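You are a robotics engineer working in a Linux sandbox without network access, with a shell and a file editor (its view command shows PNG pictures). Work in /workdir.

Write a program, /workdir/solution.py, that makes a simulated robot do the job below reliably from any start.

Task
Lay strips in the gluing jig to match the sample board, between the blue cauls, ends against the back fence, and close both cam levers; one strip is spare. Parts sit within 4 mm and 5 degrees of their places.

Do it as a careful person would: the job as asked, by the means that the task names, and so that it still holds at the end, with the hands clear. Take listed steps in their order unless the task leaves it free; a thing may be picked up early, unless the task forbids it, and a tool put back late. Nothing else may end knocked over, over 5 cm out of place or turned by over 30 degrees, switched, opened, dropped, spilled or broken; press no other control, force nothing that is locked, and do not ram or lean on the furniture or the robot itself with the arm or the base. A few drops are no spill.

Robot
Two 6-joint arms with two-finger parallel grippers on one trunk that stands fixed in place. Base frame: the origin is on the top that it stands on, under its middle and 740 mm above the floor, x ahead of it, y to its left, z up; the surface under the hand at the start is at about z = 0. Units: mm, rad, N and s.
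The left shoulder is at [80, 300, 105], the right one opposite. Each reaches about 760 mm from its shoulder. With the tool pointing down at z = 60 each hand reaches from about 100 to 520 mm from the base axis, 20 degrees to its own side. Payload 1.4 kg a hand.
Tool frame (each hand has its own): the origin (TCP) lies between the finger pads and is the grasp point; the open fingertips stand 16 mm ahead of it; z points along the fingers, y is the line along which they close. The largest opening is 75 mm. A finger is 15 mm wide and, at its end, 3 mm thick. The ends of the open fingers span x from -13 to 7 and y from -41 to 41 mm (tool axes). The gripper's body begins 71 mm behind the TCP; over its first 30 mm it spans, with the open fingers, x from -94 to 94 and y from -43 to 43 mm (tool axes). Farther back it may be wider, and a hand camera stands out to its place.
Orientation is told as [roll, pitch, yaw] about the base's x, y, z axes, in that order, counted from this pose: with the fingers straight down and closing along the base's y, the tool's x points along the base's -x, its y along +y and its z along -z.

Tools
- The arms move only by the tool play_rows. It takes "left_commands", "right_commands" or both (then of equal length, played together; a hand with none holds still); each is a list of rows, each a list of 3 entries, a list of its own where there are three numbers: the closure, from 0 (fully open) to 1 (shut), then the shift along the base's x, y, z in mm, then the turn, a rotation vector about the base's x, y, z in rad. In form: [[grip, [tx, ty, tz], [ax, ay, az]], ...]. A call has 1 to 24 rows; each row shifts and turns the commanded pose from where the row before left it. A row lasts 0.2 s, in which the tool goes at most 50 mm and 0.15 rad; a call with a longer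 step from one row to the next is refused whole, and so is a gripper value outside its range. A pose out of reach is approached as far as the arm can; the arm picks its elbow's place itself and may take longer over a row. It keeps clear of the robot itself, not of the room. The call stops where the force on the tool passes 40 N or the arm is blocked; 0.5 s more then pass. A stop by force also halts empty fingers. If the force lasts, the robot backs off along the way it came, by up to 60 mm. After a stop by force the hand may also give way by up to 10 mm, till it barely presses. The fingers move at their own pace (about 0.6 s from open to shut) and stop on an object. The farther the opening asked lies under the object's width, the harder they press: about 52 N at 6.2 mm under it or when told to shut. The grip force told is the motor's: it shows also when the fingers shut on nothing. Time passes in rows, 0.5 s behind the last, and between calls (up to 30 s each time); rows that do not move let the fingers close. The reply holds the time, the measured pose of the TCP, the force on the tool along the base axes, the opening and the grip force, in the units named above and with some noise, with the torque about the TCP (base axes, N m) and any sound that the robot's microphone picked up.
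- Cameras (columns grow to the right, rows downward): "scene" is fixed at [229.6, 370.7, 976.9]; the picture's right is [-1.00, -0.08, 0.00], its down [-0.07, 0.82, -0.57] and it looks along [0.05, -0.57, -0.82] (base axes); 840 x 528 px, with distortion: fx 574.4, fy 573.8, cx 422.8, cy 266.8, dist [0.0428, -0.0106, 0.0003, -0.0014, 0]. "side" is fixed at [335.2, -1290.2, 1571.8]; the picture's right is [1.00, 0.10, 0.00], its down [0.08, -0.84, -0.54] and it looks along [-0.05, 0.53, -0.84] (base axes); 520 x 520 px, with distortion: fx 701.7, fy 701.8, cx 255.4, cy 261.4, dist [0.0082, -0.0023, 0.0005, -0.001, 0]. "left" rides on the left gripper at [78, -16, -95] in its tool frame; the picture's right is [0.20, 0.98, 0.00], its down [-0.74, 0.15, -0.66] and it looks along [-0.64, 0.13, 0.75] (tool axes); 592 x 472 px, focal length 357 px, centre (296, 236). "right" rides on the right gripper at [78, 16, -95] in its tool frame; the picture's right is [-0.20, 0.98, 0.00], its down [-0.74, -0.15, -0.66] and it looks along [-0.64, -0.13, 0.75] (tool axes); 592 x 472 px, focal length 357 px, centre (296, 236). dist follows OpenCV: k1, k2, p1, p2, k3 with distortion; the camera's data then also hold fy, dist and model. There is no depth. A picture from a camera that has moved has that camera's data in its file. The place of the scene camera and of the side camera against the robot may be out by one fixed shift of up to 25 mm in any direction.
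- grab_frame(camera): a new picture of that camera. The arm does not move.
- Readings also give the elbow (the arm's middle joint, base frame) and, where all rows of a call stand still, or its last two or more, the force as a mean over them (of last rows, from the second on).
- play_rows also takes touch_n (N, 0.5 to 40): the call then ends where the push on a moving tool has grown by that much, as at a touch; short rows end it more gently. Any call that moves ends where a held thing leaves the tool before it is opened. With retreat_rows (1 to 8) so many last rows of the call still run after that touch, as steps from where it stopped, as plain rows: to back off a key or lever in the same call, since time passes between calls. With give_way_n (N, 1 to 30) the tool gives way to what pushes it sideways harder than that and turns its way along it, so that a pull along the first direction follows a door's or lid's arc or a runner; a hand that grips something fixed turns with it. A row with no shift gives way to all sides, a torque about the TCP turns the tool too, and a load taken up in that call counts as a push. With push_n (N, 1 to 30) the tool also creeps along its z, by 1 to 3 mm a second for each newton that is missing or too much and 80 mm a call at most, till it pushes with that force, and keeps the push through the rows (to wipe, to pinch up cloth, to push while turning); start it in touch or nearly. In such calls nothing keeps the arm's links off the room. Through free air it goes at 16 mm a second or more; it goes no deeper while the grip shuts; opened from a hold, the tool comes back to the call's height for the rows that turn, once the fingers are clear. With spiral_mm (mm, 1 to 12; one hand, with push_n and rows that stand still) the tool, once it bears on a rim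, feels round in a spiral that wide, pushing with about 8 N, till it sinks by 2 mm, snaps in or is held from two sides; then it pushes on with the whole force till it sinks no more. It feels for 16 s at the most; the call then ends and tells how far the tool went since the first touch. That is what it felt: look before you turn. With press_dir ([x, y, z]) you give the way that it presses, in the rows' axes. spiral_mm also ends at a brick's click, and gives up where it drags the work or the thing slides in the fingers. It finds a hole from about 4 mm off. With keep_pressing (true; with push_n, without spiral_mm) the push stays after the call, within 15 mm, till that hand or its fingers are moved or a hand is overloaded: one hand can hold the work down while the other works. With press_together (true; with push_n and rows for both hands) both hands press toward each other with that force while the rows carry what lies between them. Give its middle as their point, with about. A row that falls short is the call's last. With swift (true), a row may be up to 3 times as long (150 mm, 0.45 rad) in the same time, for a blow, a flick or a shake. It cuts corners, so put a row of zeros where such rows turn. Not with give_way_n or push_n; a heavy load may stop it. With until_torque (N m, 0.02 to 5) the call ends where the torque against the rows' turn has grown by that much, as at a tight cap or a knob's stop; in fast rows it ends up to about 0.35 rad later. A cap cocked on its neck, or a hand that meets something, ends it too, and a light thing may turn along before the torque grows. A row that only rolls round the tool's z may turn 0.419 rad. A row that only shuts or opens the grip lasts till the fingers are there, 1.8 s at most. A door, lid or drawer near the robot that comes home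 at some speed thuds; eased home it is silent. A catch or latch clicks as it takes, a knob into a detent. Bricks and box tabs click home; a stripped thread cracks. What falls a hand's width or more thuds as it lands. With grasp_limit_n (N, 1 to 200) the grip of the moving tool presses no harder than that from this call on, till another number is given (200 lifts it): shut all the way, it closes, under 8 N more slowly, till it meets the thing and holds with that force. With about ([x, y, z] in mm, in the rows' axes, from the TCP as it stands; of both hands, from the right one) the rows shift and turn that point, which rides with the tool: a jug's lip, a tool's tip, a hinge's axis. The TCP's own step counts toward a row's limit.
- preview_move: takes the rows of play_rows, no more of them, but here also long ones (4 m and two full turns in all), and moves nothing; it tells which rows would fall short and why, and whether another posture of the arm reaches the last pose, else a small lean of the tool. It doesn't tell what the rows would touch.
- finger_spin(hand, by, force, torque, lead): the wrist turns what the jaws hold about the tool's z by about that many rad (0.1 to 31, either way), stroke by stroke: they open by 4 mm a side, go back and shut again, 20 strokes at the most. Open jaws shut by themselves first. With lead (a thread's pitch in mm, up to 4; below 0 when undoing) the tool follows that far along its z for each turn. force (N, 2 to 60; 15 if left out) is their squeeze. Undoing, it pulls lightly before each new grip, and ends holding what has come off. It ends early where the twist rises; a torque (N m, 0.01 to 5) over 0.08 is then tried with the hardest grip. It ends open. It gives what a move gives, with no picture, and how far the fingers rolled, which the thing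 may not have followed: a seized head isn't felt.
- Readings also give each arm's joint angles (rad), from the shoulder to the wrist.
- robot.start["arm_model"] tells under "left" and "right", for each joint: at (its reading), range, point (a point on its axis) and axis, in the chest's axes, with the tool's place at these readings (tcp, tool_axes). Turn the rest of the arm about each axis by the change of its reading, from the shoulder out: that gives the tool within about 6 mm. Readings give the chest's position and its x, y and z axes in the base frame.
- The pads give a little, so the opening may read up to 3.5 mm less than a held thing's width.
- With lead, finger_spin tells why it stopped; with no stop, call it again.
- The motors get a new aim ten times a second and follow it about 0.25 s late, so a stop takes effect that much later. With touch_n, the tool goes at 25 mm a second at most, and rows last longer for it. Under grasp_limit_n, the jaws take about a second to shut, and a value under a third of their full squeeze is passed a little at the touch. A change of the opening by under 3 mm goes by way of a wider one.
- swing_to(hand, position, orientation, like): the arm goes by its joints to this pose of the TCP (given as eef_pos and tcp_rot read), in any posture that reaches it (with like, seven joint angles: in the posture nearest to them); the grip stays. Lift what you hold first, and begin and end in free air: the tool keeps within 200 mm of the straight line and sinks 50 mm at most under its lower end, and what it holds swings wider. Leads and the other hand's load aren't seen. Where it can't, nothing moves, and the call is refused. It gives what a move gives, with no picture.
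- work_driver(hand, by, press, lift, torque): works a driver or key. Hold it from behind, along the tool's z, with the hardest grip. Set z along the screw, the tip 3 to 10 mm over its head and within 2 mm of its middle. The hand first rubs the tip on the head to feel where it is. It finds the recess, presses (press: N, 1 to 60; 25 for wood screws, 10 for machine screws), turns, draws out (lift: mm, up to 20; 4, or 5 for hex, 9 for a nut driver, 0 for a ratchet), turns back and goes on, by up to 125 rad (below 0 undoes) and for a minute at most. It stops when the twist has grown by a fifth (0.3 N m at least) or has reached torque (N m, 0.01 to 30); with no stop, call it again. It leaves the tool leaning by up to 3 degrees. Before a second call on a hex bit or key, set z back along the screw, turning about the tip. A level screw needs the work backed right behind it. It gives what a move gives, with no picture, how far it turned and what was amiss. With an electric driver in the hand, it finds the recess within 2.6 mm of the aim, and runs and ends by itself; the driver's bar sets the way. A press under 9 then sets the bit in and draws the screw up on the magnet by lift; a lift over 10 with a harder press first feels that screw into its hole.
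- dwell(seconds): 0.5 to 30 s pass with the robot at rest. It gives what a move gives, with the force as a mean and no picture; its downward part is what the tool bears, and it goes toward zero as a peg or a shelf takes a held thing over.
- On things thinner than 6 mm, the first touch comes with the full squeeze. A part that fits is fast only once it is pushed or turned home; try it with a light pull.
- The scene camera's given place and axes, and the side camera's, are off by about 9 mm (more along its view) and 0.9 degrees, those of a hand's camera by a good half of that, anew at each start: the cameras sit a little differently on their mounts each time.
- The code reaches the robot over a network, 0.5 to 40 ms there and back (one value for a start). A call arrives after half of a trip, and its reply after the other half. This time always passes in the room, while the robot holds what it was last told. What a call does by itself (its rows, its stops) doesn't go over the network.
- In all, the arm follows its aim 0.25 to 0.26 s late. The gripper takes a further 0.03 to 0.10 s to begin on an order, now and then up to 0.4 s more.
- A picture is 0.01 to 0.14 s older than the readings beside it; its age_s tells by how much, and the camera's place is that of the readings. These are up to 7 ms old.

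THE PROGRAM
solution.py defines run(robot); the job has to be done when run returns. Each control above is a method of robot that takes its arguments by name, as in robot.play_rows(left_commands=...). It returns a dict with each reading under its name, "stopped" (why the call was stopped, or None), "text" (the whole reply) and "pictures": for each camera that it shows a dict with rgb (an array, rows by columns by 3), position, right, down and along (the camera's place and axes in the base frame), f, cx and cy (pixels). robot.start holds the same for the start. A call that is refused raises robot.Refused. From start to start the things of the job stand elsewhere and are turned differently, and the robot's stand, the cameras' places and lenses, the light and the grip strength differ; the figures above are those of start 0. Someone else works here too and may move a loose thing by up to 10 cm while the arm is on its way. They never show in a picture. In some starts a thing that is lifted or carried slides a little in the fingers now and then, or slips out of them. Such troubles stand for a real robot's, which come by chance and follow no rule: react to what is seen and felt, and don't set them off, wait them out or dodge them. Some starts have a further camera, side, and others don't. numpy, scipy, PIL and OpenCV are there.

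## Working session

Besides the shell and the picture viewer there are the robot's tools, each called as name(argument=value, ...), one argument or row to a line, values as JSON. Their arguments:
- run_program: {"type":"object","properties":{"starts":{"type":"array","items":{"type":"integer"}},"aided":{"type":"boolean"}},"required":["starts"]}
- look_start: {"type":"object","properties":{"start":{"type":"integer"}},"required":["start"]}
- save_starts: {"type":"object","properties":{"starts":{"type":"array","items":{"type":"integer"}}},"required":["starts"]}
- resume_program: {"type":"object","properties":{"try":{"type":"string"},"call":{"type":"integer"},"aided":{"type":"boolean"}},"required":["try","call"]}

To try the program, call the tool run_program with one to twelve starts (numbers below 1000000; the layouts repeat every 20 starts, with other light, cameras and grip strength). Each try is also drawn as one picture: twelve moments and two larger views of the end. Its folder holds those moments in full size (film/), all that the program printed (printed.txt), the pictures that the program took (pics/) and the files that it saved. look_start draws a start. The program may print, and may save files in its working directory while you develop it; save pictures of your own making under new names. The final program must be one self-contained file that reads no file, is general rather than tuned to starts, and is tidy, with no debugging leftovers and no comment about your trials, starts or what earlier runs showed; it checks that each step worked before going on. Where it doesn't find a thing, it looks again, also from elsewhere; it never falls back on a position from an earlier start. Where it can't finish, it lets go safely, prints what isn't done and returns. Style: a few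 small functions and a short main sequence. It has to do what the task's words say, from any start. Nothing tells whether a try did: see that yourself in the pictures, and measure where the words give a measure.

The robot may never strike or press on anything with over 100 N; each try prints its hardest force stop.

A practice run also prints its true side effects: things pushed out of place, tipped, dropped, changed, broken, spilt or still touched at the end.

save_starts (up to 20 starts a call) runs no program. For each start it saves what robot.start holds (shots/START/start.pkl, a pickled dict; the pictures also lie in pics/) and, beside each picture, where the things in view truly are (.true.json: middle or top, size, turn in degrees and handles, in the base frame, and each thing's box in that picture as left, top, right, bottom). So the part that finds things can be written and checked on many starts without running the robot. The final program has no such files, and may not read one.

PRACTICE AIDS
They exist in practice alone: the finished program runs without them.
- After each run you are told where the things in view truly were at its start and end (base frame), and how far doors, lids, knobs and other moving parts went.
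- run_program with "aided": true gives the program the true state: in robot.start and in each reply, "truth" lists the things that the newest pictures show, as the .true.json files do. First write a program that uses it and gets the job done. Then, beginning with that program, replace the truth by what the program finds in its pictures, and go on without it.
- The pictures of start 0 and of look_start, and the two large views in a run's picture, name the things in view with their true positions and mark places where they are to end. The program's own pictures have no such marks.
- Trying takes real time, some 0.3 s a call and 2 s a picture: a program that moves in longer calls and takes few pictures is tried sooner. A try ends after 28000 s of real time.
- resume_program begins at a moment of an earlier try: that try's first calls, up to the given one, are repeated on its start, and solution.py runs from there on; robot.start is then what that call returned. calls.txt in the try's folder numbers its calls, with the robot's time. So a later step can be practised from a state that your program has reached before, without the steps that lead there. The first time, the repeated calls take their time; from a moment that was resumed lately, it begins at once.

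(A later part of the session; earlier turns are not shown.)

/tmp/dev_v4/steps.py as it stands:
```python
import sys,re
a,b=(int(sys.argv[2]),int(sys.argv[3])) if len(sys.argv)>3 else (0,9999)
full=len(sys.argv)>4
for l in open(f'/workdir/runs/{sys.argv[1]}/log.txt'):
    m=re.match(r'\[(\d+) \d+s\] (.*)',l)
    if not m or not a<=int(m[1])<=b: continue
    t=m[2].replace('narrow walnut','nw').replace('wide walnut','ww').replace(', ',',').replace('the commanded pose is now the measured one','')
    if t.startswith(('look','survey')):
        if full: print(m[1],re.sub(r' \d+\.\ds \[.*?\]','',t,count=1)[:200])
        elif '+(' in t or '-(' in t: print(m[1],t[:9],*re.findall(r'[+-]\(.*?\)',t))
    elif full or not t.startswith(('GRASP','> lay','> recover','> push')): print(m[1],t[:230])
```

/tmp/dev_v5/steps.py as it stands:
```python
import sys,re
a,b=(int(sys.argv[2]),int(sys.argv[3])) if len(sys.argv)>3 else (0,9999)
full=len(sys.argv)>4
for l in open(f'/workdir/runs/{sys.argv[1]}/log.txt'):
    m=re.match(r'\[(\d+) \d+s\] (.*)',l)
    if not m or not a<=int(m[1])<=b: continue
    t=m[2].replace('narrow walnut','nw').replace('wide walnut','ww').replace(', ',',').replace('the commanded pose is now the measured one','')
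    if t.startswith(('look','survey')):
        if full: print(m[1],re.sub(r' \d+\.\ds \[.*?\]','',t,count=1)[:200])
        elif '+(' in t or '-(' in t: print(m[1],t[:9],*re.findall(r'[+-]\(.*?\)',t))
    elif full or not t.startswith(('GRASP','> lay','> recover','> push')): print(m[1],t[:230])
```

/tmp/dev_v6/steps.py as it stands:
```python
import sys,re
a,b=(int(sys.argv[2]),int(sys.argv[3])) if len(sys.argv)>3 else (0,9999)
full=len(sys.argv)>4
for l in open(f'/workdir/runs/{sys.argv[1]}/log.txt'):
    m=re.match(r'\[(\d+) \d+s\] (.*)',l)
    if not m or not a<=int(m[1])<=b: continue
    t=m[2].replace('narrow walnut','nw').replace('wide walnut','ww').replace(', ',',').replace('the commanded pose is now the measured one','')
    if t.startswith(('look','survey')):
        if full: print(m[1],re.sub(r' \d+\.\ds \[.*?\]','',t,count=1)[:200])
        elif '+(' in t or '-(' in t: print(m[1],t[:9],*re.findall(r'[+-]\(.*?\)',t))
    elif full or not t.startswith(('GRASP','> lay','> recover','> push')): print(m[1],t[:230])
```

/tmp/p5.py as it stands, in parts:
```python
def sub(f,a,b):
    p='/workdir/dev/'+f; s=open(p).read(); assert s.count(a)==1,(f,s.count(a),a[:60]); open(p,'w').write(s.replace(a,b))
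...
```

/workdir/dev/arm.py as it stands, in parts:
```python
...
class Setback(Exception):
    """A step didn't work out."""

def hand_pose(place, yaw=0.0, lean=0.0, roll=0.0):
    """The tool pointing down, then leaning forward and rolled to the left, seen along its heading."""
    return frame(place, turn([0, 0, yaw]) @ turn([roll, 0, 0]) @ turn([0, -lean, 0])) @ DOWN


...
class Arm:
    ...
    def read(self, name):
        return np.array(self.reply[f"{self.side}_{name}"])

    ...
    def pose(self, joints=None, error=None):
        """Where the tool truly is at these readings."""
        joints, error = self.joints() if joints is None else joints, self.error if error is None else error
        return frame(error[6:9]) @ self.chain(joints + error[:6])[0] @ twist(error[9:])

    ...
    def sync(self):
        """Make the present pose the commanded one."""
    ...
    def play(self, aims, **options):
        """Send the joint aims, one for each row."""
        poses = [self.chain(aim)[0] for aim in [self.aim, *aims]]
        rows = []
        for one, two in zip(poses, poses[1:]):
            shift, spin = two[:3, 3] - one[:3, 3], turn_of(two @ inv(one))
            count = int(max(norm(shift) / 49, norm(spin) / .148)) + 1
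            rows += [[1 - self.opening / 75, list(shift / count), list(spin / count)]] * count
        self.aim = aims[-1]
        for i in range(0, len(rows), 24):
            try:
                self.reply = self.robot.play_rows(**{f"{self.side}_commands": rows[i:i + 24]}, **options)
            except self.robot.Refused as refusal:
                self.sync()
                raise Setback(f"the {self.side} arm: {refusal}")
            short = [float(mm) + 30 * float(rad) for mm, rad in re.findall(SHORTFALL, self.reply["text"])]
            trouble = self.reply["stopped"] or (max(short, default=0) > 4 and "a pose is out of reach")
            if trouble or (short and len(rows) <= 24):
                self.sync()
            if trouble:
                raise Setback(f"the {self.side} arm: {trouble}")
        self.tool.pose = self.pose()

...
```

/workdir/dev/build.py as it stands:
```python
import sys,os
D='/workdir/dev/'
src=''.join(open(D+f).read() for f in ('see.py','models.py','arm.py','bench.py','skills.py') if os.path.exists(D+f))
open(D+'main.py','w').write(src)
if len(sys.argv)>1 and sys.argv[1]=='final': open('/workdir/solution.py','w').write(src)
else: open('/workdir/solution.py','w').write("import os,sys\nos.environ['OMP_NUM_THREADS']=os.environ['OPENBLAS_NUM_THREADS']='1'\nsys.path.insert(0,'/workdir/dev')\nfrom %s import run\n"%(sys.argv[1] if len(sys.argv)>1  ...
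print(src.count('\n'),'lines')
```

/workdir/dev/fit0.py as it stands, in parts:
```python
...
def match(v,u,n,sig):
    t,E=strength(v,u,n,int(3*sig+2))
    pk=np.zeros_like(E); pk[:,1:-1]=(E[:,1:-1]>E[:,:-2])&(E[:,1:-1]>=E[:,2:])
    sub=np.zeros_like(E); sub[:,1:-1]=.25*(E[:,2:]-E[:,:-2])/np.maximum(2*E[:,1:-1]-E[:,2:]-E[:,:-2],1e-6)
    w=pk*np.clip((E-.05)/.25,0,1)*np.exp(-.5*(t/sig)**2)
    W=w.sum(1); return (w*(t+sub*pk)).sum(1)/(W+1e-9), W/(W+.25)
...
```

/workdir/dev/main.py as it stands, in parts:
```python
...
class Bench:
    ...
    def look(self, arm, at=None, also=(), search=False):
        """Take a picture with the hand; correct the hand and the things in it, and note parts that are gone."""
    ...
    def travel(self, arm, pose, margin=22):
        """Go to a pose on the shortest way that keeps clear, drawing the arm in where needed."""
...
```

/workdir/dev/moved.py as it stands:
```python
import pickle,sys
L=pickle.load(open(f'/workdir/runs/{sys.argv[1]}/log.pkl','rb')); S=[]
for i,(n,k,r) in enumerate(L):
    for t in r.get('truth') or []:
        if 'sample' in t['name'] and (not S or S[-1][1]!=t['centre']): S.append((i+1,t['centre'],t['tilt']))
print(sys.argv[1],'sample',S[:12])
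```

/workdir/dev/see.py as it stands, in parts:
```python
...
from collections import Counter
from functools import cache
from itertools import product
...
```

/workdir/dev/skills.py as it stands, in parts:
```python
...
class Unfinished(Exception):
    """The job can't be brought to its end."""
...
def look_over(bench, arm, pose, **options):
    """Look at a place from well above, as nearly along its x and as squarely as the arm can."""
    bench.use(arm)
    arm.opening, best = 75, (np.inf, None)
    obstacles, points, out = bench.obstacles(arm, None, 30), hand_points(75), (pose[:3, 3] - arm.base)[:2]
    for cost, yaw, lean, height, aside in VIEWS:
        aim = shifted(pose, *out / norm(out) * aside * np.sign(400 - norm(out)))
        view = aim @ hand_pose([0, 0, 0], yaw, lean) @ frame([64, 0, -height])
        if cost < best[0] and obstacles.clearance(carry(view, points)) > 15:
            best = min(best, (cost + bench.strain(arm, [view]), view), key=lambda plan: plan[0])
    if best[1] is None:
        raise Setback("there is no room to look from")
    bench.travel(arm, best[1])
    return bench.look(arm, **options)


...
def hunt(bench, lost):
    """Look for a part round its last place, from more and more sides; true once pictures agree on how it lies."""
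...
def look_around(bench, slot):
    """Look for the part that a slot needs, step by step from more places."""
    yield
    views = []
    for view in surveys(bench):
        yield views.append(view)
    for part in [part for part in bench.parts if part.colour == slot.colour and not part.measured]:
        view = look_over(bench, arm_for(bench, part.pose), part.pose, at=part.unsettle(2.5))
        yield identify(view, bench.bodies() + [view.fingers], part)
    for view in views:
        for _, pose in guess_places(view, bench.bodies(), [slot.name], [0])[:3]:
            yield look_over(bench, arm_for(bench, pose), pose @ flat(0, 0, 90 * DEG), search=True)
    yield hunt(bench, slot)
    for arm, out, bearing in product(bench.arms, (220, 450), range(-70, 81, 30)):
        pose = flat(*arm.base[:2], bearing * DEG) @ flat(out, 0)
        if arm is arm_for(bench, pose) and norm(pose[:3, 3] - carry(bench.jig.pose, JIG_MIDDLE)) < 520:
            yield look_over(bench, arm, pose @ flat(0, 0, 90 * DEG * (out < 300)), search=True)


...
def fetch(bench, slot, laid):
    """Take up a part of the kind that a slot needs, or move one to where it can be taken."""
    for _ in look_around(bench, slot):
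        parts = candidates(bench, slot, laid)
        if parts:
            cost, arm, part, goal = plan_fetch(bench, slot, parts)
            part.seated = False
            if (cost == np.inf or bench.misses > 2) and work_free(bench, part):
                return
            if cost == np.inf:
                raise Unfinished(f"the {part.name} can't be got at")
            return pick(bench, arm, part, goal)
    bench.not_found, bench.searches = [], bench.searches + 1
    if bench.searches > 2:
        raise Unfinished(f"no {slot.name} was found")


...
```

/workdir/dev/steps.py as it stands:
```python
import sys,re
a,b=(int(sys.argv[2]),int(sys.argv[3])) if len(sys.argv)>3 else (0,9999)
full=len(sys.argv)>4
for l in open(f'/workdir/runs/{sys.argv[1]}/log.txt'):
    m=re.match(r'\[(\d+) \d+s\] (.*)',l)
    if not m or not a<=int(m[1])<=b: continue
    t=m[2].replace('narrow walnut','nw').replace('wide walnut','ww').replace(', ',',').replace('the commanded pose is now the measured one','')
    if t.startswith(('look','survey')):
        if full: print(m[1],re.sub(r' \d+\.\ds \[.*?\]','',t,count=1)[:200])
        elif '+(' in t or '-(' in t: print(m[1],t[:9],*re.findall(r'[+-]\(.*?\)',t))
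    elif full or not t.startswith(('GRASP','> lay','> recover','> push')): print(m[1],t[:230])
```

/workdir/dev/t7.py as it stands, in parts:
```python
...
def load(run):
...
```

run_program(
  starts=[113,103,136,101,102,117],
  aided=true,
)

```text
start 113: the program ran to its end; ended at 622 s after 353 calls; force stops 0; side effects: none; picture: runs/040_start113/film.png
truly, at the start (base frame, mm): blue caul middle [277.0, 112.0, 20.0], turned 2.0 degrees; wide walnut strip middle [279.0, -585.0, 11.0], turned -5.0 degrees; narrow maple strip middle [346.0, 91.0, 11.0], turned -1.0 degrees; narrow padauk strip middle [373.0, -579.0, 11.0], turned -2.0 degrees; narrow maple strip middle [589.0, 29.0, 11.0], turned -19.0 degrees; wide cherry strip middle [189.0, -7.0, 11.0], turned -25.0 degrees; narrow maple strip middle [122.0, -571.0, 11.0], turned 5.0 degrees; narrow padauk strip middle [448.0, 53.0, 11.0], turned 1.0 degrees; narrow maple strip middle [538.0, -523.0, 11.0], turned -34.0 degrees; wide walnut strip middle [401.0, 63.0, 11.0], turned -2.0 degrees; blue caul middle [438.0, -596.0, 20.0], turned 4.0 degrees; narrow walnut strip middle [335.0, -575.0, 11.0], turned 1.0 degrees; near cam lever middle [279.0, -380.0, 31.0], turned to 0.0 degrees (shut 0.0, open 100.0); far cam lever middle [389.0, -380.0, 31.0], turned to 0.0 degrees (shut 0.0, open 100.0)
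truly, at the end (base frame, mm): blue caul middle [337.0, -100.0, 32.0], turned -90.0 degrees; wide walnut strip middle [279.0, -585.0, 11.0], turned -5.0 degrees; narrow maple strip middle [346.0, 91.0, 11.0], turned -1.0 degrees; narrow padauk strip middle [373.0, -579.0, 11.0], turned -2.0 degrees; narrow maple strip middle [340.0, -134.0, 23.0], turned 90.0 degrees; wide cherry strip middle [189.0, -7.0, 11.0], turned -25.0 degrees; narrow maple strip middle [122.0, -571.0, 11.0], turned 5.0 degrees; narrow padauk strip middle [448.0, 53.0, 11.0], turned 1.0 degrees; narrow maple strip middle [340.0, -118.0, 23.0], turned -90.0 degrees; wide walnut strip middle [401.0, 63.0, 11.0], turned -2.0 degrees; blue caul middle [438.0, -596.0, 20.0], turned 4.0 degrees; near cam lever middle [279.0, -380.0, 31.0], turned to 0.0 degrees (shut 0.0, open 100.0); far cam lever middle [389.0, -380.0, 31.0], turned to 0.0 degrees (shut 0.0, open 100.0); narrow walnut strip middle [335.0, -575.0, 11.0], turned 1.0 degrees
truly, parts that move: near cam lever turns from 0 (shut) to 100 (open) degrees: 0 at the start, 0 to 0 on the way, 0 at the end; far cam lever turns from 0 (shut) to 100 (open) degrees: 0 at the start, 0 to 0 on the way, 0 at the end
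done
setback: staged drop / setback: staged drop
353 calls 622s real 787s

start 103: the program ran to its end; ended at 442 s after 257 calls; force stops 0; side effects: none; picture: runs/040_start103/film.png
truly, at the start (base frame, mm): blue caul middle [288.0, 126.0, 20.0], turned -178.0 degrees; wide walnut strip middle [278.0, -514.0, 11.0], turned -5.0 degrees; narrow maple strip middle [342.0, 122.0, 11.0], turned 4.0 degrees; narrow padauk strip middle [375.0, -572.0, 11.0], turned 2.0 degrees; narrow maple strip middle [601.0, 123.0, 11.0], turned 7.0 degrees; wide cherry strip middle [215.0, 130.0, 11.0], turned -15.0 degrees; narrow maple strip middle [126.0, -461.0, 11.0], turned -8.0 degrees; narrow padauk strip middle [467.0, 107.0, 11.0], turned 8.0 degrees; narrow maple strip middle [634.0, -418.0, 11.0], turned 11.0 degrees; wide walnut strip middle [396.0, 170.0, 11.0], turned -3.0 degrees; blue caul middle [433.0, -503.0, 20.0], turned -1.0 degrees; narrow walnut strip middle [335.0, -525.0, 11.0], turned 1.0 degrees; near cam lever middle [279.0, -330.0, 31.0], turned to 0.0 degrees (shut 0.0, open 100.0); far cam lever middle [389.0, -330.0, 31.0], turned to 0.0 degrees (shut 0.0, open 100.0)
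truly, at the end (base frame, mm): blue caul middle [288.0, 126.0, 20.0], turned -178.0 degrees; wide walnut strip middle [278.0, -514.0, 11.0], turned -5.0 degrees; narrow maple strip middle [342.0, 122.0, 11.0], turned 4.0 degrees; narrow padauk strip middle [375.0, -572.0, 11.0], turned 2.0 degrees; narrow maple strip middle [340.0, -68.0, 23.0], turned -90.0 degrees; wide cherry strip middle [215.0, 130.0, 11.0], turned -15.0 degrees; narrow maple strip middle [126.0, -461.0, 11.0], turned -8.0 degrees; narrow padauk strip middle [467.0, 107.0, 11.0], turned 8.0 degrees; narrow maple strip middle [340.0, -84.0, 23.0], turned 90.0 degrees; wide walnut strip middle [396.0, 170.0, 11.0], turned -3.0 degrees; blue caul middle [340.0, -50.0, 32.0], turned 90.0 degrees; near cam lever middle [279.0, -330.0, 31.0], turned to 0.0 degrees (shut 0.0, open 100.0); narrow walnut strip middle [335.0, -525.0, 11.0], turned 1.0 degrees; far cam lever middle [389.0, -330.0, 31.0], turned to 0.0 degrees (shut 0.0, open 100.0)
truly, parts that move: near cam lever turns from 0 (shut) to 100 (open) degrees: 0 at the start, 0 to 0 on the way, 0 at the end; far cam lever turns from 0 (shut) to 100 (open) degrees: 0 at the start, 0 to 0 on the way, 0 at the end
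done
setback: staged drop / setback: staged drop
257 calls 442s real 538s

start 136: the program ran to its end; ended at 3848 s after 1504 calls; force stops 0; side effects: none; picture: runs/040_start136/film.png
truly, at the start (base frame, mm): blue caul middle [215.0, 602.0, 20.0], turned 2.0 degrees; wide walnut strip middle [272.0, -114.0, 11.0], turned -4.0 degrees; narrow maple strip middle [321.0, 585.0, 11.0], turned -9.0 degrees; narrow padauk strip middle [385.0, -81.0, 11.0], turned -1.0 degrees; narrow maple strip middle [625.0, 508.0, 11.0], turned 26.0 degrees; wide cherry strip middle [150.0, 528.0, 11.0], turned 6.0 degrees; narrow maple strip middle [186.0, -66.0, 11.0], turned -8.0 degrees; narrow padauk strip middle [435.0, 566.0, 11.0], turned 4.0 degrees; narrow maple strip middle [424.0, -111.0, 11.0], turned 3.0 degrees; wide walnut strip middle [381.0, 590.0, 11.0], turned 3.0 degrees; blue caul middle [554.0, -104.0, 20.0], turned 169.0 degrees; narrow walnut strip middle [335.0, -75.0, 11.0], turned 1.0 degrees; far cam lever middle [389.0, 120.0, 31.0], turned to 0.0 degrees (shut 0.0, open 100.0); near cam lever middle [279.0, 120.0, 31.0], turned to 0.0 degrees (shut 0.0, open 100.0)
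truly, at the end (base frame, mm): blue caul middle [340.0, 400.0, 32.0], turned -90.0 degrees; wide walnut strip middle [272.0, -114.0, 11.0], turned -4.0 degrees; narrow maple strip middle [321.0, 585.0, 11.0], turned -9.0 degrees; narrow padauk strip middle [385.0, -81.0, 11.0], turned -1.0 degrees; narrow maple strip middle [340.0, 382.0, 23.0], turned 90.0 degrees; wide cherry strip middle [150.0, 528.0, 11.0], turned 6.0 degrees; narrow maple strip middle [186.0, -66.0, 11.0], turned -8.0 degrees; narrow padauk strip middle [435.0, 566.0, 11.0], turned 4.0 degrees; narrow maple strip middle [424.0, -111.0, 11.0], turned 3.0 degrees; wide walnut strip middle [381.0, 590.0, 11.0], turned 3.0 degrees; blue caul middle [554.0, -104.0, 20.0], turned 169.0 degrees; near cam lever middle [279.0, 120.0, 31.0], turned to 0.0 degrees (shut 0.0, open 100.0); far cam lever middle [389.0, 120.0, 31.0], turned to 0.0 degrees (shut 0.0, open 100.0); narrow walnut strip middle [335.0, -75.0, 11.0], turned 1.0 degrees; striped sample board middle [653.0, 295.0, 125.0], turned -90.0 degrees
truly, parts that move: far cam lever turns from 0 (shut) to 100 (open) degrees: 0 at the start, 0 to 0 on the way, 0 at the end; near cam lever turns from 0 (shut) to 100 (open) degrees: 0 at the start, 0 to 0 on the way, 0 at the end
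not done not filled
 is out of reach / setback: the left arm: a pose is out of reach / setback: the left arm: a pose is out of reach / setback: the left arm: a pose is out of reach / setback: the left arm: a pose is out of reach / setback: the left arm: a pose is out of reach / setback: the left arm: a pose is out of reach / setback: the left arm: a pose is out of reach / setback: the left arm: a pose is out of reach
1504 calls 3848s real 4964s

start 101: the program ran to its end; ended at 479 s after 285 calls; force stops 0; side effects: none; picture: runs/040_start101/film.png
truly, at the start (base frame, mm): blue caul middle [244.0, 59.0, 20.0], turned 21.0 degrees; wide walnut strip middle [286.0, -557.0, 11.0], turned -2.0 degrees; narrow maple strip middle [327.0, 78.0, 11.0], turned -6.0 degrees; narrow padauk strip middle [398.0, -590.0, 11.0], turned -3.0 degrees; narrow maple strip middle [512.0, 104.0, 11.0], turned -2.0 degrees; wide cherry strip middle [115.0, -56.0, 11.0], turned 2.0 degrees; narrow maple strip middle [144.0, -509.0, 11.0], turned -163.0 degrees; narrow padauk strip middle [452.0, 60.0, 11.0], turned 5.0 degrees; narrow maple strip middle [611.0, -457.0, 11.0], turned 3.0 degrees; wide walnut strip middle [383.0, 69.0, 11.0], turned 3.0 degrees; blue caul middle [457.0, -617.0, 20.0], turned -3.0 degrees; narrow walnut strip middle [335.0, -575.0, 11.0], turned 1.0 degrees; near cam lever middle [279.0, -380.0, 31.0], turned to 0.0 degrees (shut 0.0, open 100.0); far cam lever middle [389.0, -380.0, 31.0], turned to 0.0 degrees (shut 0.0, open 100.0)
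truly, at the end (base frame, mm): blue caul middle [340.0, -100.0, 32.0], turned -90.0 degrees; wide walnut strip middle [286.0, -557.0, 11.0], turned -2.0 degrees; narrow maple strip middle [327.0, 78.0, 11.0], turned -6.0 degrees; narrow padauk strip middle [398.0, -590.0, 11.0], turned -3.0 degrees; narrow maple strip middle [339.0, -118.0, 23.0], turned -90.0 degrees; wide cherry strip middle [115.0, -56.0, 11.0], turned 2.0 degrees; narrow maple strip middle [144.0, -509.0, 11.0], turned -163.0 degrees; narrow padauk strip middle [452.0, 60.0, 11.0], turned 5.0 degrees; narrow maple strip middle [340.0, -134.0, 23.0], turned 90.0 degrees; wide walnut strip middle [383.0, 69.0, 11.0], turned 3.0 degrees; blue caul middle [457.0, -617.0, 20.0], turned -3.0 degrees; near cam lever middle [279.0, -380.0, 31.0], turned to 0.0 degrees (shut 0.0, open 100.0); far cam lever middle [389.0, -380.0, 31.0], turned to 0.0 degrees (shut 0.0, open 100.0); narrow walnut strip middle [335.0, -575.0, 11.0], turned 1.0 degrees
truly, parts that move: near cam lever turns from 0 (shut) to 100 (open) degrees: 0 at the start, 0 to 0 on the way, 0 at the end; far cam lever turns from 0 (shut) to 100 (open) degrees: 0 at the start, 0 to 0 on the way, 0 at the end
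done
setback: staged drop / setback: staged drop
285 calls 479s real 625s

start 102: the program ran to its end; ended at 611 s after 337 calls; force stops 0; side effects: none; picture: runs/040_start102/film.png
truly, at the start (base frame, mm): blue caul middle [257.0, 196.0, 20.0], turned -4.0 degrees; wide walnut strip middle [272.0, -460.0, 11.0], turned -2.0 degrees; narrow maple strip middle [310.0, 213.0, 11.0], turned -7.0 degrees; narrow padauk strip middle [384.0, -501.0, 11.0], turned 7.0 degrees; narrow maple strip middle [572.0, 262.0, 11.0], turned -163.0 degrees; wide cherry strip middle [167.0, 63.0, 11.0], turned -9.0 degrees; narrow maple strip middle [166.0, -447.0, 11.0], turned -31.0 degrees; narrow padauk strip middle [439.0, 172.0, 11.0], turned 0.0 degrees; narrow maple strip middle [599.0, -331.0, 11.0], turned -6.0 degrees; wide walnut strip middle [387.0, 188.0, 11.0], turned 1.0 degrees; blue caul middle [451.0, -525.0, 20.0], turned -5.0 degrees; narrow walnut strip middle [335.0, -475.0, 11.0], turned 1.0 degrees; near cam lever middle [279.0, -280.0, 31.0], turned to 0.0 degrees (shut 0.0, open 100.0); far cam lever middle [389.0, -280.0, 31.0], turned to 0.0 degrees (shut 0.0, open 100.0)
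truly, at the end (base frame, mm): blue caul middle [257.0, 196.0, 20.0], turned -4.0 degrees; wide walnut strip middle [272.0, -460.0, 11.0], turned -2.0 degrees; narrow maple strip middle [310.0, 213.0, 11.0], turned -7.0 degrees; narrow padauk strip middle [384.0, -501.0, 11.0], turned 7.0 degrees; narrow maple strip middle [340.0, -18.0, 23.0], turned 90.0 degrees; wide cherry strip middle [167.0, 63.0, 11.0], turned -9.0 degrees; narrow maple strip middle [166.0, -447.0, 11.0], turned -31.0 degrees; narrow padauk strip middle [439.0, 172.0, 11.0], turned 0.0 degrees; narrow maple strip middle [340.0, -34.0, 23.0], turned 90.0 degrees; wide walnut strip middle [387.0, 188.0, 11.0], turned 1.0 degrees; blue caul middle [340.0, 0.0, 32.0], turned -90.0 degrees; near cam lever middle [279.0, -280.0, 31.0], turned to 0.0 degrees (shut 0.0, open 100.0); narrow walnut strip middle [335.0, -475.0, 11.0], turned 1.0 degrees; far cam lever middle [389.0, -280.0, 31.0], turned to 0.0 degrees (shut 0.0, open 100.0)
truly, parts that move: near cam lever turns from 0 (shut) to 100 (open) degrees: 0 at the start, 0 to 0 on the way, 0 at the end; far cam lever turns from 0 (shut) to 100 (open) degrees: 0 at the start, 0 to 0 on the way, 0 at the end
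done
setback: staged drop / setback: staged drop / setback: the maple isn't where it was / setback: the maple isn't where it was / setback: the maple isn't where it was
337 calls 611s real 764s

start 117: the program ran to its end; ended at 355 s after 215 calls; force stops 0; side effects: none; picture: runs/040_start117/film.png
truly, at the start (base frame, mm): blue caul middle [281.0, 618.0, 20.0], turned -10.0 degrees; wide walnut strip middle [272.0, -115.0, 11.0], turned 2.0 degrees; narrow maple strip middle [344.0, 595.0, 11.0], turned 0.0 degrees; narrow padauk strip middle [393.0, -94.0, 11.0], turned -1.0 degrees; narrow maple strip middle [596.0, 518.0, 11.0], turned -23.0 degrees; wide cherry strip middle [154.0, 556.0, 11.0], turned 134.0 degrees; narrow maple strip middle [151.0, 98.0, 11.0], turned -140.0 degrees; narrow padauk strip middle [461.0, 595.0, 11.0], turned -2.0 degrees; narrow maple strip middle [561.0, -49.0, 11.0], turned -18.0 degrees; wide walnut strip middle [401.0, 582.0, 11.0], turned 1.0 degrees; blue caul middle [450.0, -54.0, 20.0], turned -3.0 degrees; narrow walnut strip middle [335.0, -75.0, 11.0], turned 1.0 degrees; far cam lever middle [389.0, 120.0, 31.0], turned to 0.0 degrees (shut 0.0, open 100.0); near cam lever middle [279.0, 120.0, 31.0], turned to 0.0 degrees (shut 0.0, open 100.0)
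truly, at the end (base frame, mm): blue caul middle [340.0, 400.0, 32.0], turned -90.0 degrees; wide walnut strip middle [272.0, -115.0, 11.0], turned 2.0 degrees; narrow maple strip middle [344.0, 595.0, 11.0], turned 0.0 degrees; narrow padauk strip middle [393.0, -94.0, 11.0], turned -1.0 degrees; narrow maple strip middle [340.0, 366.0, 23.0], turned -90.0 degrees; wide cherry strip middle [154.0, 556.0, 11.0], turned 134.0 degrees; narrow maple strip middle [151.0, 98.0, 11.0], turned -140.0 degrees; narrow padauk strip middle [461.0, 595.0, 11.0], turned -2.0 degrees; narrow maple strip middle [340.0, 382.0, 23.0], turned 90.0 degrees; wide walnut strip middle [401.0, 582.0, 11.0], turned 1.0 degrees; blue caul middle [450.0, -54.0, 20.0], turned -3.0 degrees; near cam lever middle [279.0, 120.0, 31.0], turned to 0.0 degrees (shut 0.0, open 100.0); far cam lever middle [389.0, 120.0, 31.0], turned to 0.0 degrees (shut 0.0, open 100.0); narrow walnut strip middle [335.0, -75.0, 11.0], turned 1.0 degrees; striped sample board middle [653.0, 295.0, 125.0], turned -90.0 degrees
truly, parts that move: far cam lever turns from 0 (shut) to 100 (open) degrees: 0 at the start, 0 to 0 on the way, 0 at the end; near cam lever turns from 0 (shut) to 100 (open) degrees: 0 at the start, 0 to 0 on the way, 0 at the end
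done
setback: staged drop / setback: staged drop
215 calls 355s real 470s
```

```bash
cd /workdir/dev; for s in 113 103 136 101 102 117; do python3 moved.py 040_start$s; done; python3 steps.py 040_start136 180 340 f | cut -c1-140 | tail -48; python3 - <<'EOF'
import pickle,numpy as np
L=pickle.load(open('/workdir/runs/040_start136/log.pkl','rb')); n=0
for i,(nm,k,r) in enumerate(L):
    if 'short by' in r['text'] and n<4:
        n+=1; print(i+1,L[i-1][2].get('left_eef_pos') or L[i-2][2].get('left_eef_pos'),r['left_eef_pos'],r['left_tcp_rot'],r['left_joint angles'],len(k['left_commands']),r['text'][:700])
EOF
python3 steps.py 040_start102 | cut -c1-150 | sed -n 8,60p
```

```text
040_start113 sample [(5, [653.0, -205.0, 125.0], 65)]
040_start103 sample [(5, [653.0, -155.0, 125.0], 65)]
040_start136 sample [(5, [653.0, 295.0, 125.0], 65)]
040_start101 sample [(5, [653.0, -205.0, 125.0], 65)]
040_start102 sample [(5, [653.0, -105.0, 125.0], 65)]
040_start117 sample [(5, [653.0, 295.0, 125.0], 65)]
241 look o057 [131.0,0.57] | *maple[1.5,0.0,0.0,0.0]
244 look o058 [289.0,0.85] | *maple[1.5,0.0,0.0,0.0]
246 look o059 [184.0,0.86] | *maple[1.5,0.0,0.0,0.0]
248 look o060 [105.0,0.84] | *maple[1.5,0.0,0.0,0.0]
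251 PRINT setback: the left arm: a pose is out of reach
251 > recover 
253 survey o061 1.0s scene  | *maple[1.5,0.0,0.0,0.0]
254 survey o062 1.0s side  | *maple[1.5,0.0,0.0,0.0]
256 survey o063 1.2s scene  | *maple[1.5,0.0,0.0,0.0]
257 survey o064 0.9s side  | *maple[1.5,0.0,0.0,0.0]
260 look o065 [634.0,0.73] | *maple[1.5,0.0,0.0,0.0]
262 look o066 [609.0,0.82] | *maple[1.5,0.0,0.0,0.0]
265 look o067 [601.0,0.85] | *maple[1.5,0.0,0.0,0.0]
267 look o068 [342.0,0.81] | *maple[1.5,0.0,0.0,0.0]
269 look o069 [516.0,0.83] | *maple[1.5,0.0,0.0,0.0]
271 look o070 [0.0,0.0] | *maple[1.5,0.0,0.0,0.0]
274 look o071 [597.0,0.69] | *maple[1.5,0.0,0.0,0.0]
277 look o072 [0.0,0.0] | *maple[1.5,0.0,0.0,0.0]
279 look o073 [0.0,0.0] | *maple[1.5,0.0,0.0,0.0]
282 look o074 [247.0,0.87] | *maple[1.5,0.0,0.0,0.0]
284 look o075 [191.0,0.84] | *maple[1.5,0.0,0.0,0.0]
286 look o076 [111.0,0.85] | *maple[1.5,0.0,0.0,0.0]
289 PRINT setback: the left arm: a pose is out of reach
289 > recover 
291 survey o077 1.0s scene  | *maple[1.5,0.0,0.0,0.0]
292 survey o078 0.9s side  | *maple[1.5,0.0,0.0,0.0]
294 survey o079 1.2s scene  | *maple[1.5,0.0,0.0,0.0]
295 survey o080 1.0s side  | *maple[1.5,0.0,0.0,0.0]
298 look o081 [642.0,0.73] | *maple[1.5,0.0,0.0,0.0]
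300 look o082 [608.0,0.82] | *maple[1.5,0.0,0.0,0.0]
303 look o083 [609.0,0.85] | *maple[1.5,0.0,0.0,0.0]
305 look o084 [348.0,0.83] | *maple[1.5,0.0,0.0,0.0]
307 look o085 [529.0,0.82] | *maple[1.5,0.0,0.0,0.0]
309 look o086 [0.0,0.0] | *maple[1.5,0.0,0.0,0.0]
312 look o087 [606.0,0.7] | *maple[1.5,0.0,0.0,0.0]
315 look o088 [0.0,0.0] | *maple[1.5,0.0,0.0,0.0]
318 look o089 [138.0,0.54] | *maple[1.5,0.0,0.0,0.0]
321 look o090 [301.0,0.86] | *maple[1.5,0.0,0.0,0.0]
323 look o091 [187.0,0.85] | *maple[1.5,0.0,0.0,0.0]
326 look o092 [33.0,0.87] | *maple[1.5,0.0,0.0,0.0]
329 PRINT setback: the left arm: a pose is out of reach
329 > recover 
331 survey o093 1.1s scene  | *maple[1.5,0.0,0.0,0.0]
332 survey o094 1.0s side  | *maple[1.5,0.0,0.0,0.0]
334 survey o095 1.1s scene  | *maple[1.5,0.0,0.0,0.0]
335 survey o096 0.7s side  | *maple[1.5,0.0,0.0,0.0]
338 look o097 [612.0,0.72] | *maple[1.5,0.0,0.0,0.0]
340 look o098 [669.0,0.83] | *maple[1.5,0.0,0.0,0.0]
250 [158.2, 118.6, 131.9] [49.6, 87.5, 135.7] [0.075, -0.51, -0.361] [1.826, -0.206, 0.0, 1.967, 1.407, 2.086, 1.491] 13 clock: 460.8
left_eef_pos: [49.6, 87.5, 135.7]
left_tcp_rot: [0.075, -0.51, -0.361]
left_force: [2.1, 1.5, -0.3]
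left_wrist_torque: [0.1, 0.05, -0.04]
left_width: 74.9
left_finger_force: 0.0
left_joint angles: [1.826, -0.206, 0.0, 1.967, 1.407, 2.086, 1.491]
left_elbow: [68.5, 332.4, 362.2]
left hand out of reach, approached as far as the arm can: row 6 (row 6: the arm would meet the robot's body; short by 11.0 mm and 0.052 rad)
right_eef_pos: [222.9, -407.2, 174.1]
right_tcp_rot: [0.009, -0.138, -0.592]
right_force: [-0.5, -0.3, 0.3]
right_wrist_torque: [-0.02, 0.03, 0.0]
right_width: 23.4
right_finger_force: 0.1
right_joint angles: [-0.59, -0.23, 0.0, 1.817, 1.417, 1.562, 0.003]
right_elbo
288 [159.1, 120.4, 131.2] [48.2, 88.3, 136.5] [0.075, -0.509, -0.386] [1.834, -0.215, 0.0, 1.97, 1.401, 2.084, 1.471] 13 clock: 558.5
left_eef_pos: [48.2, 88.3, 136.5]
left_tcp_rot: [0.075, -0.509, -0.386]
left_force: [1.6, 0.5, 0.5]
left_wrist_torque: [0.07, 0.04, -0.09]
left_width: 74.9
left_finger_force: 0.0
left_joint angles: [1.834, -0.215, 0.0, 1.97, 1.401, 2.084, 1.471]
left_elbow: [71.0, 334.5, 362.5]
left hand out of reach, approached as far as the arm can: row 6 (row 6: the arm would meet the robot's body; short by 8.0 mm and 0.035 rad)
right_eef_pos: [222.6, -406.7, 174.4]
right_tcp_rot: [0.011, -0.136, -0.591]
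right_force: [-0.3, 0.5, -0.7]
right_wrist_torque: [-0.04, 0.03, 0.0]
right_width: 23.4
right_finger_force: 0.0
right_joint angles: [-0.59, -0.23, 0.0, 1.817, 1.419, 1.56, 0.002]
right_elbow:
328 [181.8, 131.3, 131.6] [52.6, 87.2, 133.5] [0.073, -0.522, -0.333] [1.82, -0.202, 0.0, 1.976, 1.405, 2.096, 1.517] 14 clock: 667.1
left_eef_pos: [52.6, 87.2, 133.5]
left_tcp_rot: [0.073, -0.522, -0.333]
left_force: [2.9, 2.2, -2.3]
left_wrist_torque: [0.08, 0.02, -0.08]
left_width: 74.9
left_finger_force: 0.1
left_joint angles: [1.82, -0.202, 0.0, 1.976, 1.405, 2.096, 1.517]
left_elbow: [70.4, 332.0, 363.6]
left hand out of reach, approached as far as the arm can: row 7 (row 7: the arm would meet the robot's body; short by 8.0 mm and 0.035 rad)
right_eef_pos: [222.3, -406.2, 174.1]
right_tcp_rot: [0.012, -0.134, -0.591]
right_force: [-0.1, 0.3, 0.1]
right_wrist_torque: [-0.03, -0.02, 0.01]
right_width: 23.4
right_finger_force: 0.1
right_joint angles: [-0.59, -0.232, 0.0, 1.817, 1.421, 1.559, 0.002]
right_el
368 [181.5, 131.8, 127.9] [53.1, 86.2, 130.8] [0.07, -0.518, -0.317] [1.813, -0.197, 0.0, 1.983, 1.395, 2.093, 1.524] 14 clock: 776.8
left_eef_pos: [53.1, 86.2, 130.8]
left_tcp_rot: [0.07, -0.518, -0.317]
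left_force: [2.5, 2.1, -1.3]
left_wrist_torque: [0.09, 0.06, -0.08]
left_width: 74.9
left_finger_force: 0.0
left_joint angles: [1.813, -0.197, 0.0, 1.983, 1.395, 2.093, 1.524]
left_elbow: [66.9, 332.3, 363.2]
left hand out of reach, approached as far as the arm can: row 7 (row 7: the arm would meet the robot's body; short by 9.0 mm and 0.052 rad)
right_eef_pos: [222.2, -406.0, 174.2]
right_tcp_rot: [0.014, -0.134, -0.592]
right_force: [-0.1, 0.4, 0.1]
right_wrist_torque: [-0.01, -0.01, 0.0]
right_width: 23.4
right_finger_force: 0.1
right_joint angles: [-0.59, -0.232, 0.0, 1.817, 1.422, 1.559, 0.002]
right_elb
39 > pick right caul [449,-533,20] 85
75 > pick right maple [667,-342,11] 85
88 DROP maple [654.0,-345.0,42.0]
90 PRINT setback: staged drop
92 > hunt 
94 STRAY 1.6s maple [640,-344,11] 85  [0.0,0.0,1.0] seen 1 | cherry!=ww[-0.3,1.3,0.0,0.1]; *maple[-1.9,0.4,0.0,0.0]
96 STRAY 3.9s maple [640,-342,11] 84  [0.0,0.0,1.0] seen 2 | cherry!=ww[-0.3,1.3,0.0,0.1]; *maple[-0.7,0.3,0.0,-0.4]
96 > pick right maple [640,-342,11] 84
116 DROP maple [640.0,-345.0,53.0]
118 PRINT setback: staged drop
119 > hunt 
121 STRAY 1.6s maple [623,-342,8] 85 side [0.0,-0.0,1.0] seen 1 | cherry!=ww[-0.3,1.3,0.0,0.1]; *maple[1.7,-1.0,0.0,0.7] tilt90/90
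123 STRAY 3.5s maple [624,-341,8] 84 side [0.0,0.0,1.0] seen 2 | cherry!=ww[-0.3,1.3,0.0,0.1]; *maple[0.7,-0.9,0.0,0.2] tilt90/90
123 > pick left maple [570,255,11] 107
133 PRINT setback: the maple isn't where it was
133 > hunt 
135 STRAY 1.4s maple [572,256,11] 107  [0.0,0.0,1.0] seen 1 | *maple[-0.9,-0.4,0.0,-0.4]; cherry!=ww[-1.2,0.4,0.0,-0.0]; maple[0.5,-1.6,0.0,0.3] tilt9
137 STRAY 3.2s maple [572,258,11] 107  [0.0,0.0,1.0] seen 2 | *maple[-2.3,0.2,0.0,0.5]; cherry!=ww[-1.2,0.4,0.0,-0.0]; maple[0.5,-1.6,0.0,0.3] tilt90/
137 > pick left maple [572,258,11] 107
140 PRINT setback: the maple isn't where it was
140 > hunt 
142 STRAY 1.4s maple [572,256,11] 107  [0.0,0.0,1.0] seen 1 | *maple[-0.5,-0.1,0.0,0.1]; cherry!=ww[-1.2,0.4,0.0,-0.0]; maple[0.5,-1.6,0.0,0.3] tilt90
144 STRAY 3.1s maple [572,258,11] 107  [0.0,0.0,1.0] seen 2 | *maple[-2.4,0.3,0.0,0.5]; cherry!=ww[-1.2,0.4,0.0,-0.0]; maple[0.5,-1.6,0.0,0.3] tilt90/
144 > pick left maple [572,258,11] 107
147 PRINT setback: the maple isn't where it was
147 > hunt 
149 STRAY 1.6s maple [572,256,11] 107  [0.0,0.0,1.0] seen 1 | *maple[-0.9,-0.1,0.0,0.2]; cherry!=ww[-1.2,0.4,0.0,-0.0]; maple[0.5,-1.6,0.0,0.3] tilt90
151 STRAY 3.4s maple [572,258,11] 107  [0.0,0.0,1.0] seen 2 | *maple[-2.4,0.5,0.0,0.5]; cherry!=ww[-1.2,0.4,0.0,-0.0]; maple[0.5,-1.6,0.0,0.3] tilt90/
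151 > work_free 
151 > stroke left maple [572,258,11] 107[-59. -19.   0.] at [ -3. -21.   1.] z -0.94
173 > hunt 
175 STRAY 0.6s maple [749,312,17] 90  [-0.0,0.58,0.81] seen 1 | cherry!=ww[-1.2,0.4,0.0,-0.0]; maple[0.5,-1.6,0.0,0.3] tilt90/90
177 STRAY 1.1s maple [769,308,13] 90 side [-0.01,-0.71,0.7] seen 0 | cherry!=ww[-1.2,0.4,0.0,-0.0]; maple[0.5,-1.6,0.0,0.3] tilt90/90
179 STRAY 2.7s maple [519,236,11] 126  [0.0,0.0,1.0] seen 1 | *maple[-0.5,-1.5,-0.0,-0.1]; cherry!=ww[-1.2,0.4,0.0,-0.0]; maple[0.5,-1.6,0.0,0.3] tilt
181 STRAY 4.8s maple [520,237,11] 126  [0.0,0.0,1.0] seen 1 | *maple[-0.5,0.1,0.0,-0.1]; cherry!=ww[-1.2,0.4,0.0,-0.0]; maple[0.5,-1.6,0.0,0.3] tilt90
183 STRAY 5.1s maple [521,239,11] 126  [0.0,0.0,1.0] seen 2 | *maple[-1.6,1.3,0.0,0.1]; cherry!=ww[-1.2,0.4,0.0,-0.0]; maple[0.5,-1.6,0.0,0.3] tilt90/
183 > pick left maple [521,239,11] 126
193 > set_aside 
209 > pick right maple [199,-76,11] -90
242 > work_free 
242 > stroke right maple [623,-341,8] 84[-62.   6.   0.] at [  0. -30.   4.] z -0.64
260 > hunt 
263 STRAY 1.6s maple [562,-331,8] 84 side [0.0,-0.0,1.0] seen 1 | cherry!=ww[-1.7,0.6,0.0,-0.7]; maple[-9.7,-2.9,0.0,-1.2]; *maple[-0.7,-0.7,0.0,-21.5
265 STRAY 3.4s maple [562,-331,8] 85 side [0.0,-0.0,1.0] seen 2 | cherry!=ww[-1.7,0.6,0.0,-0.7]; maple[-9.7,-2.9,0.0,-1.2]; *maple[-0.4,-0.8,0.0,-21.2
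265 > pick right maple [562,-331,8] 85
276 > hand_over 
291 > set_aside 
301 > pick right maple [198,-81,11] -90
```

```bash
cd /workdir/dev; cat > /tmp/wf5.py <<'EOF'
exec(open('/tmp/p5.py').read())
sub('see.py','from functools import cache','from contextlib import suppress\nfrom functools import cache')
sub('arm.py','''def hand_pose(''','''class Shortfall(Setback):
    """An arm got only part of the way to a pose."""


def hand_pose(''')
sub('arm.py','''            trouble = self.reply["stopped"] or (max(short, default=0) > 4 and "a pose is out of reach")
            if trouble or (short and len(rows) <= 24):
                self.sync()
            if trouble:
                raise Setback(f"the {self.side} arm: {trouble}")
''','''            stopped, fell_short = self.reply["stopped"], max(short, default=0) > 4
            if stopped or fell_short or (short and len(rows) <= 24):
                self.sync()
            if stopped:
                raise Setback(f"the {self.side} arm: {stopped}")
            if fell_short:
                raise Shortfall(f"a pose is out of the {self.side} arm's reach")
''')
sub('skills.py','''    bench.travel(arm, best[1])
    return bench.look(arm, **options)
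''','''    with suppress(Shortfall):
        bench.travel(arm, best[1])
    return bench.look(arm, **options)
''')
sub('skills.py','''    yield hunt(bench, slot)
''','''    yield hunt(bench, slot)
    bench.searches += 1
    if bench.searches > 3:
        raise Unfinished(f"no {slot.name} was found")
''')
sub('skills.py','''    bench.not_found, bench.searches = [], bench.searches + 1
    if bench.searches > 2:
        raise Unfinished(f"no {slot.name} was found")
''','''    bench.not_found = []
''')
EOF
python3 /tmp/wf5.py; python3 build.py harness; python3 steps.py 040_start102 123 142 f | cut -c1-150; cd /workdir/runs/040_start102; python3 - <<'EOF'
import re,cv2,numpy as np
L=[l for l in open('log.txt') if re.match(r'\[(133|135|140) .*look o',l)]
ims=[cv2.imread(re.search(r'o\d{3}',l)[0]+'.jpg')[:395] for l in L]
cv2.imwrite('/workdir/view/a.png',np.hstack(ims))
EOF
```

```text
1812 lines
123 look o026 [112.0,0.65] | cherry!=ww[-0.3,1.3,0.0,0.1]
123 STRAY 3.5s maple [624,-341,8] 84 side [0.0,0.0,1.0] seen 2 | cherry!=ww[-0.3,1.3,0.0,0.1]; *maple[0.7,-0.9,0.0,0.2] tilt90/90
123 > pick left maple [570,255,11] 107
130 look o027 [968.0,0.79] | *maple[-0.3,-3.0,0.0,0.1]; cherry!=ww[-1.2,0.4,0.0,-0.0]; maple[0.5,-1.6,0.0,0.3] tilt90/90
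133 look o028 [369.0,0.77] | *maple[-0.8,0.6,0.0,0.4]; cherry!=ww[-1.2,0.4,0.0,-0.0]; maple[0.5,-1.6,0.0,0.3] tilt90/90
133 PRINT setback: the maple isn't where it was
133 > recover 
133 > hunt 
135 look o029 [46.0,0.87] | cherry!=ww[-1.2,0.4,0.0,-0.0]; maple[0.5,-1.6,0.0,0.3] tilt90/90 MISS maple[572,262,11]
135 STRAY 1.4s maple [572,256,11] 107  [0.0,0.0,1.0] seen 1 | *maple[-0.9,-0.4,0.0,-0.4]; cherry!=ww[-1.2,0.4,0.0,-0.0]; maple[0.5,-1.6,0.0,0.3] tilt9
137 look o030 [110.0,0.71] | cherry!=ww[-1.2,0.4,0.0,-0.0]; maple[0.5,-1.6,0.0,0.3] tilt90/90
137 STRAY 3.2s maple [572,258,11] 107  [0.0,0.0,1.0] seen 2 | *maple[-2.3,0.2,0.0,0.5]; cherry!=ww[-1.2,0.4,0.0,-0.0]; maple[0.5,-1.6,0.0,0.3] tilt90/
137 > pick left maple [572,258,11] 107
140 look o031 [379.0,0.77] | *maple[-0.5,0.7,0.0,0.5]; cherry!=ww[-1.2,0.4,0.0,-0.0]; maple[0.5,-1.6,0.0,0.3] tilt90/90
140 PRINT setback: the maple isn't where it was
140 > recover 
140 > hunt 
142 look o032 [46.0,0.87] | cherry!=ww[-1.2,0.4,0.0,-0.0]; maple[0.5,-1.6,0.0,0.3] tilt90/90
142 STRAY 1.4s maple [572,256,11] 107  [0.0,0.0,1.0] seen 1 | *maple[-0.5,-0.1,0.0,0.1]; cherry!=ww[-1.2,0.4,0.0,-0.0]; maple[0.5,-1.6,0.0,0.3] tilt90
```

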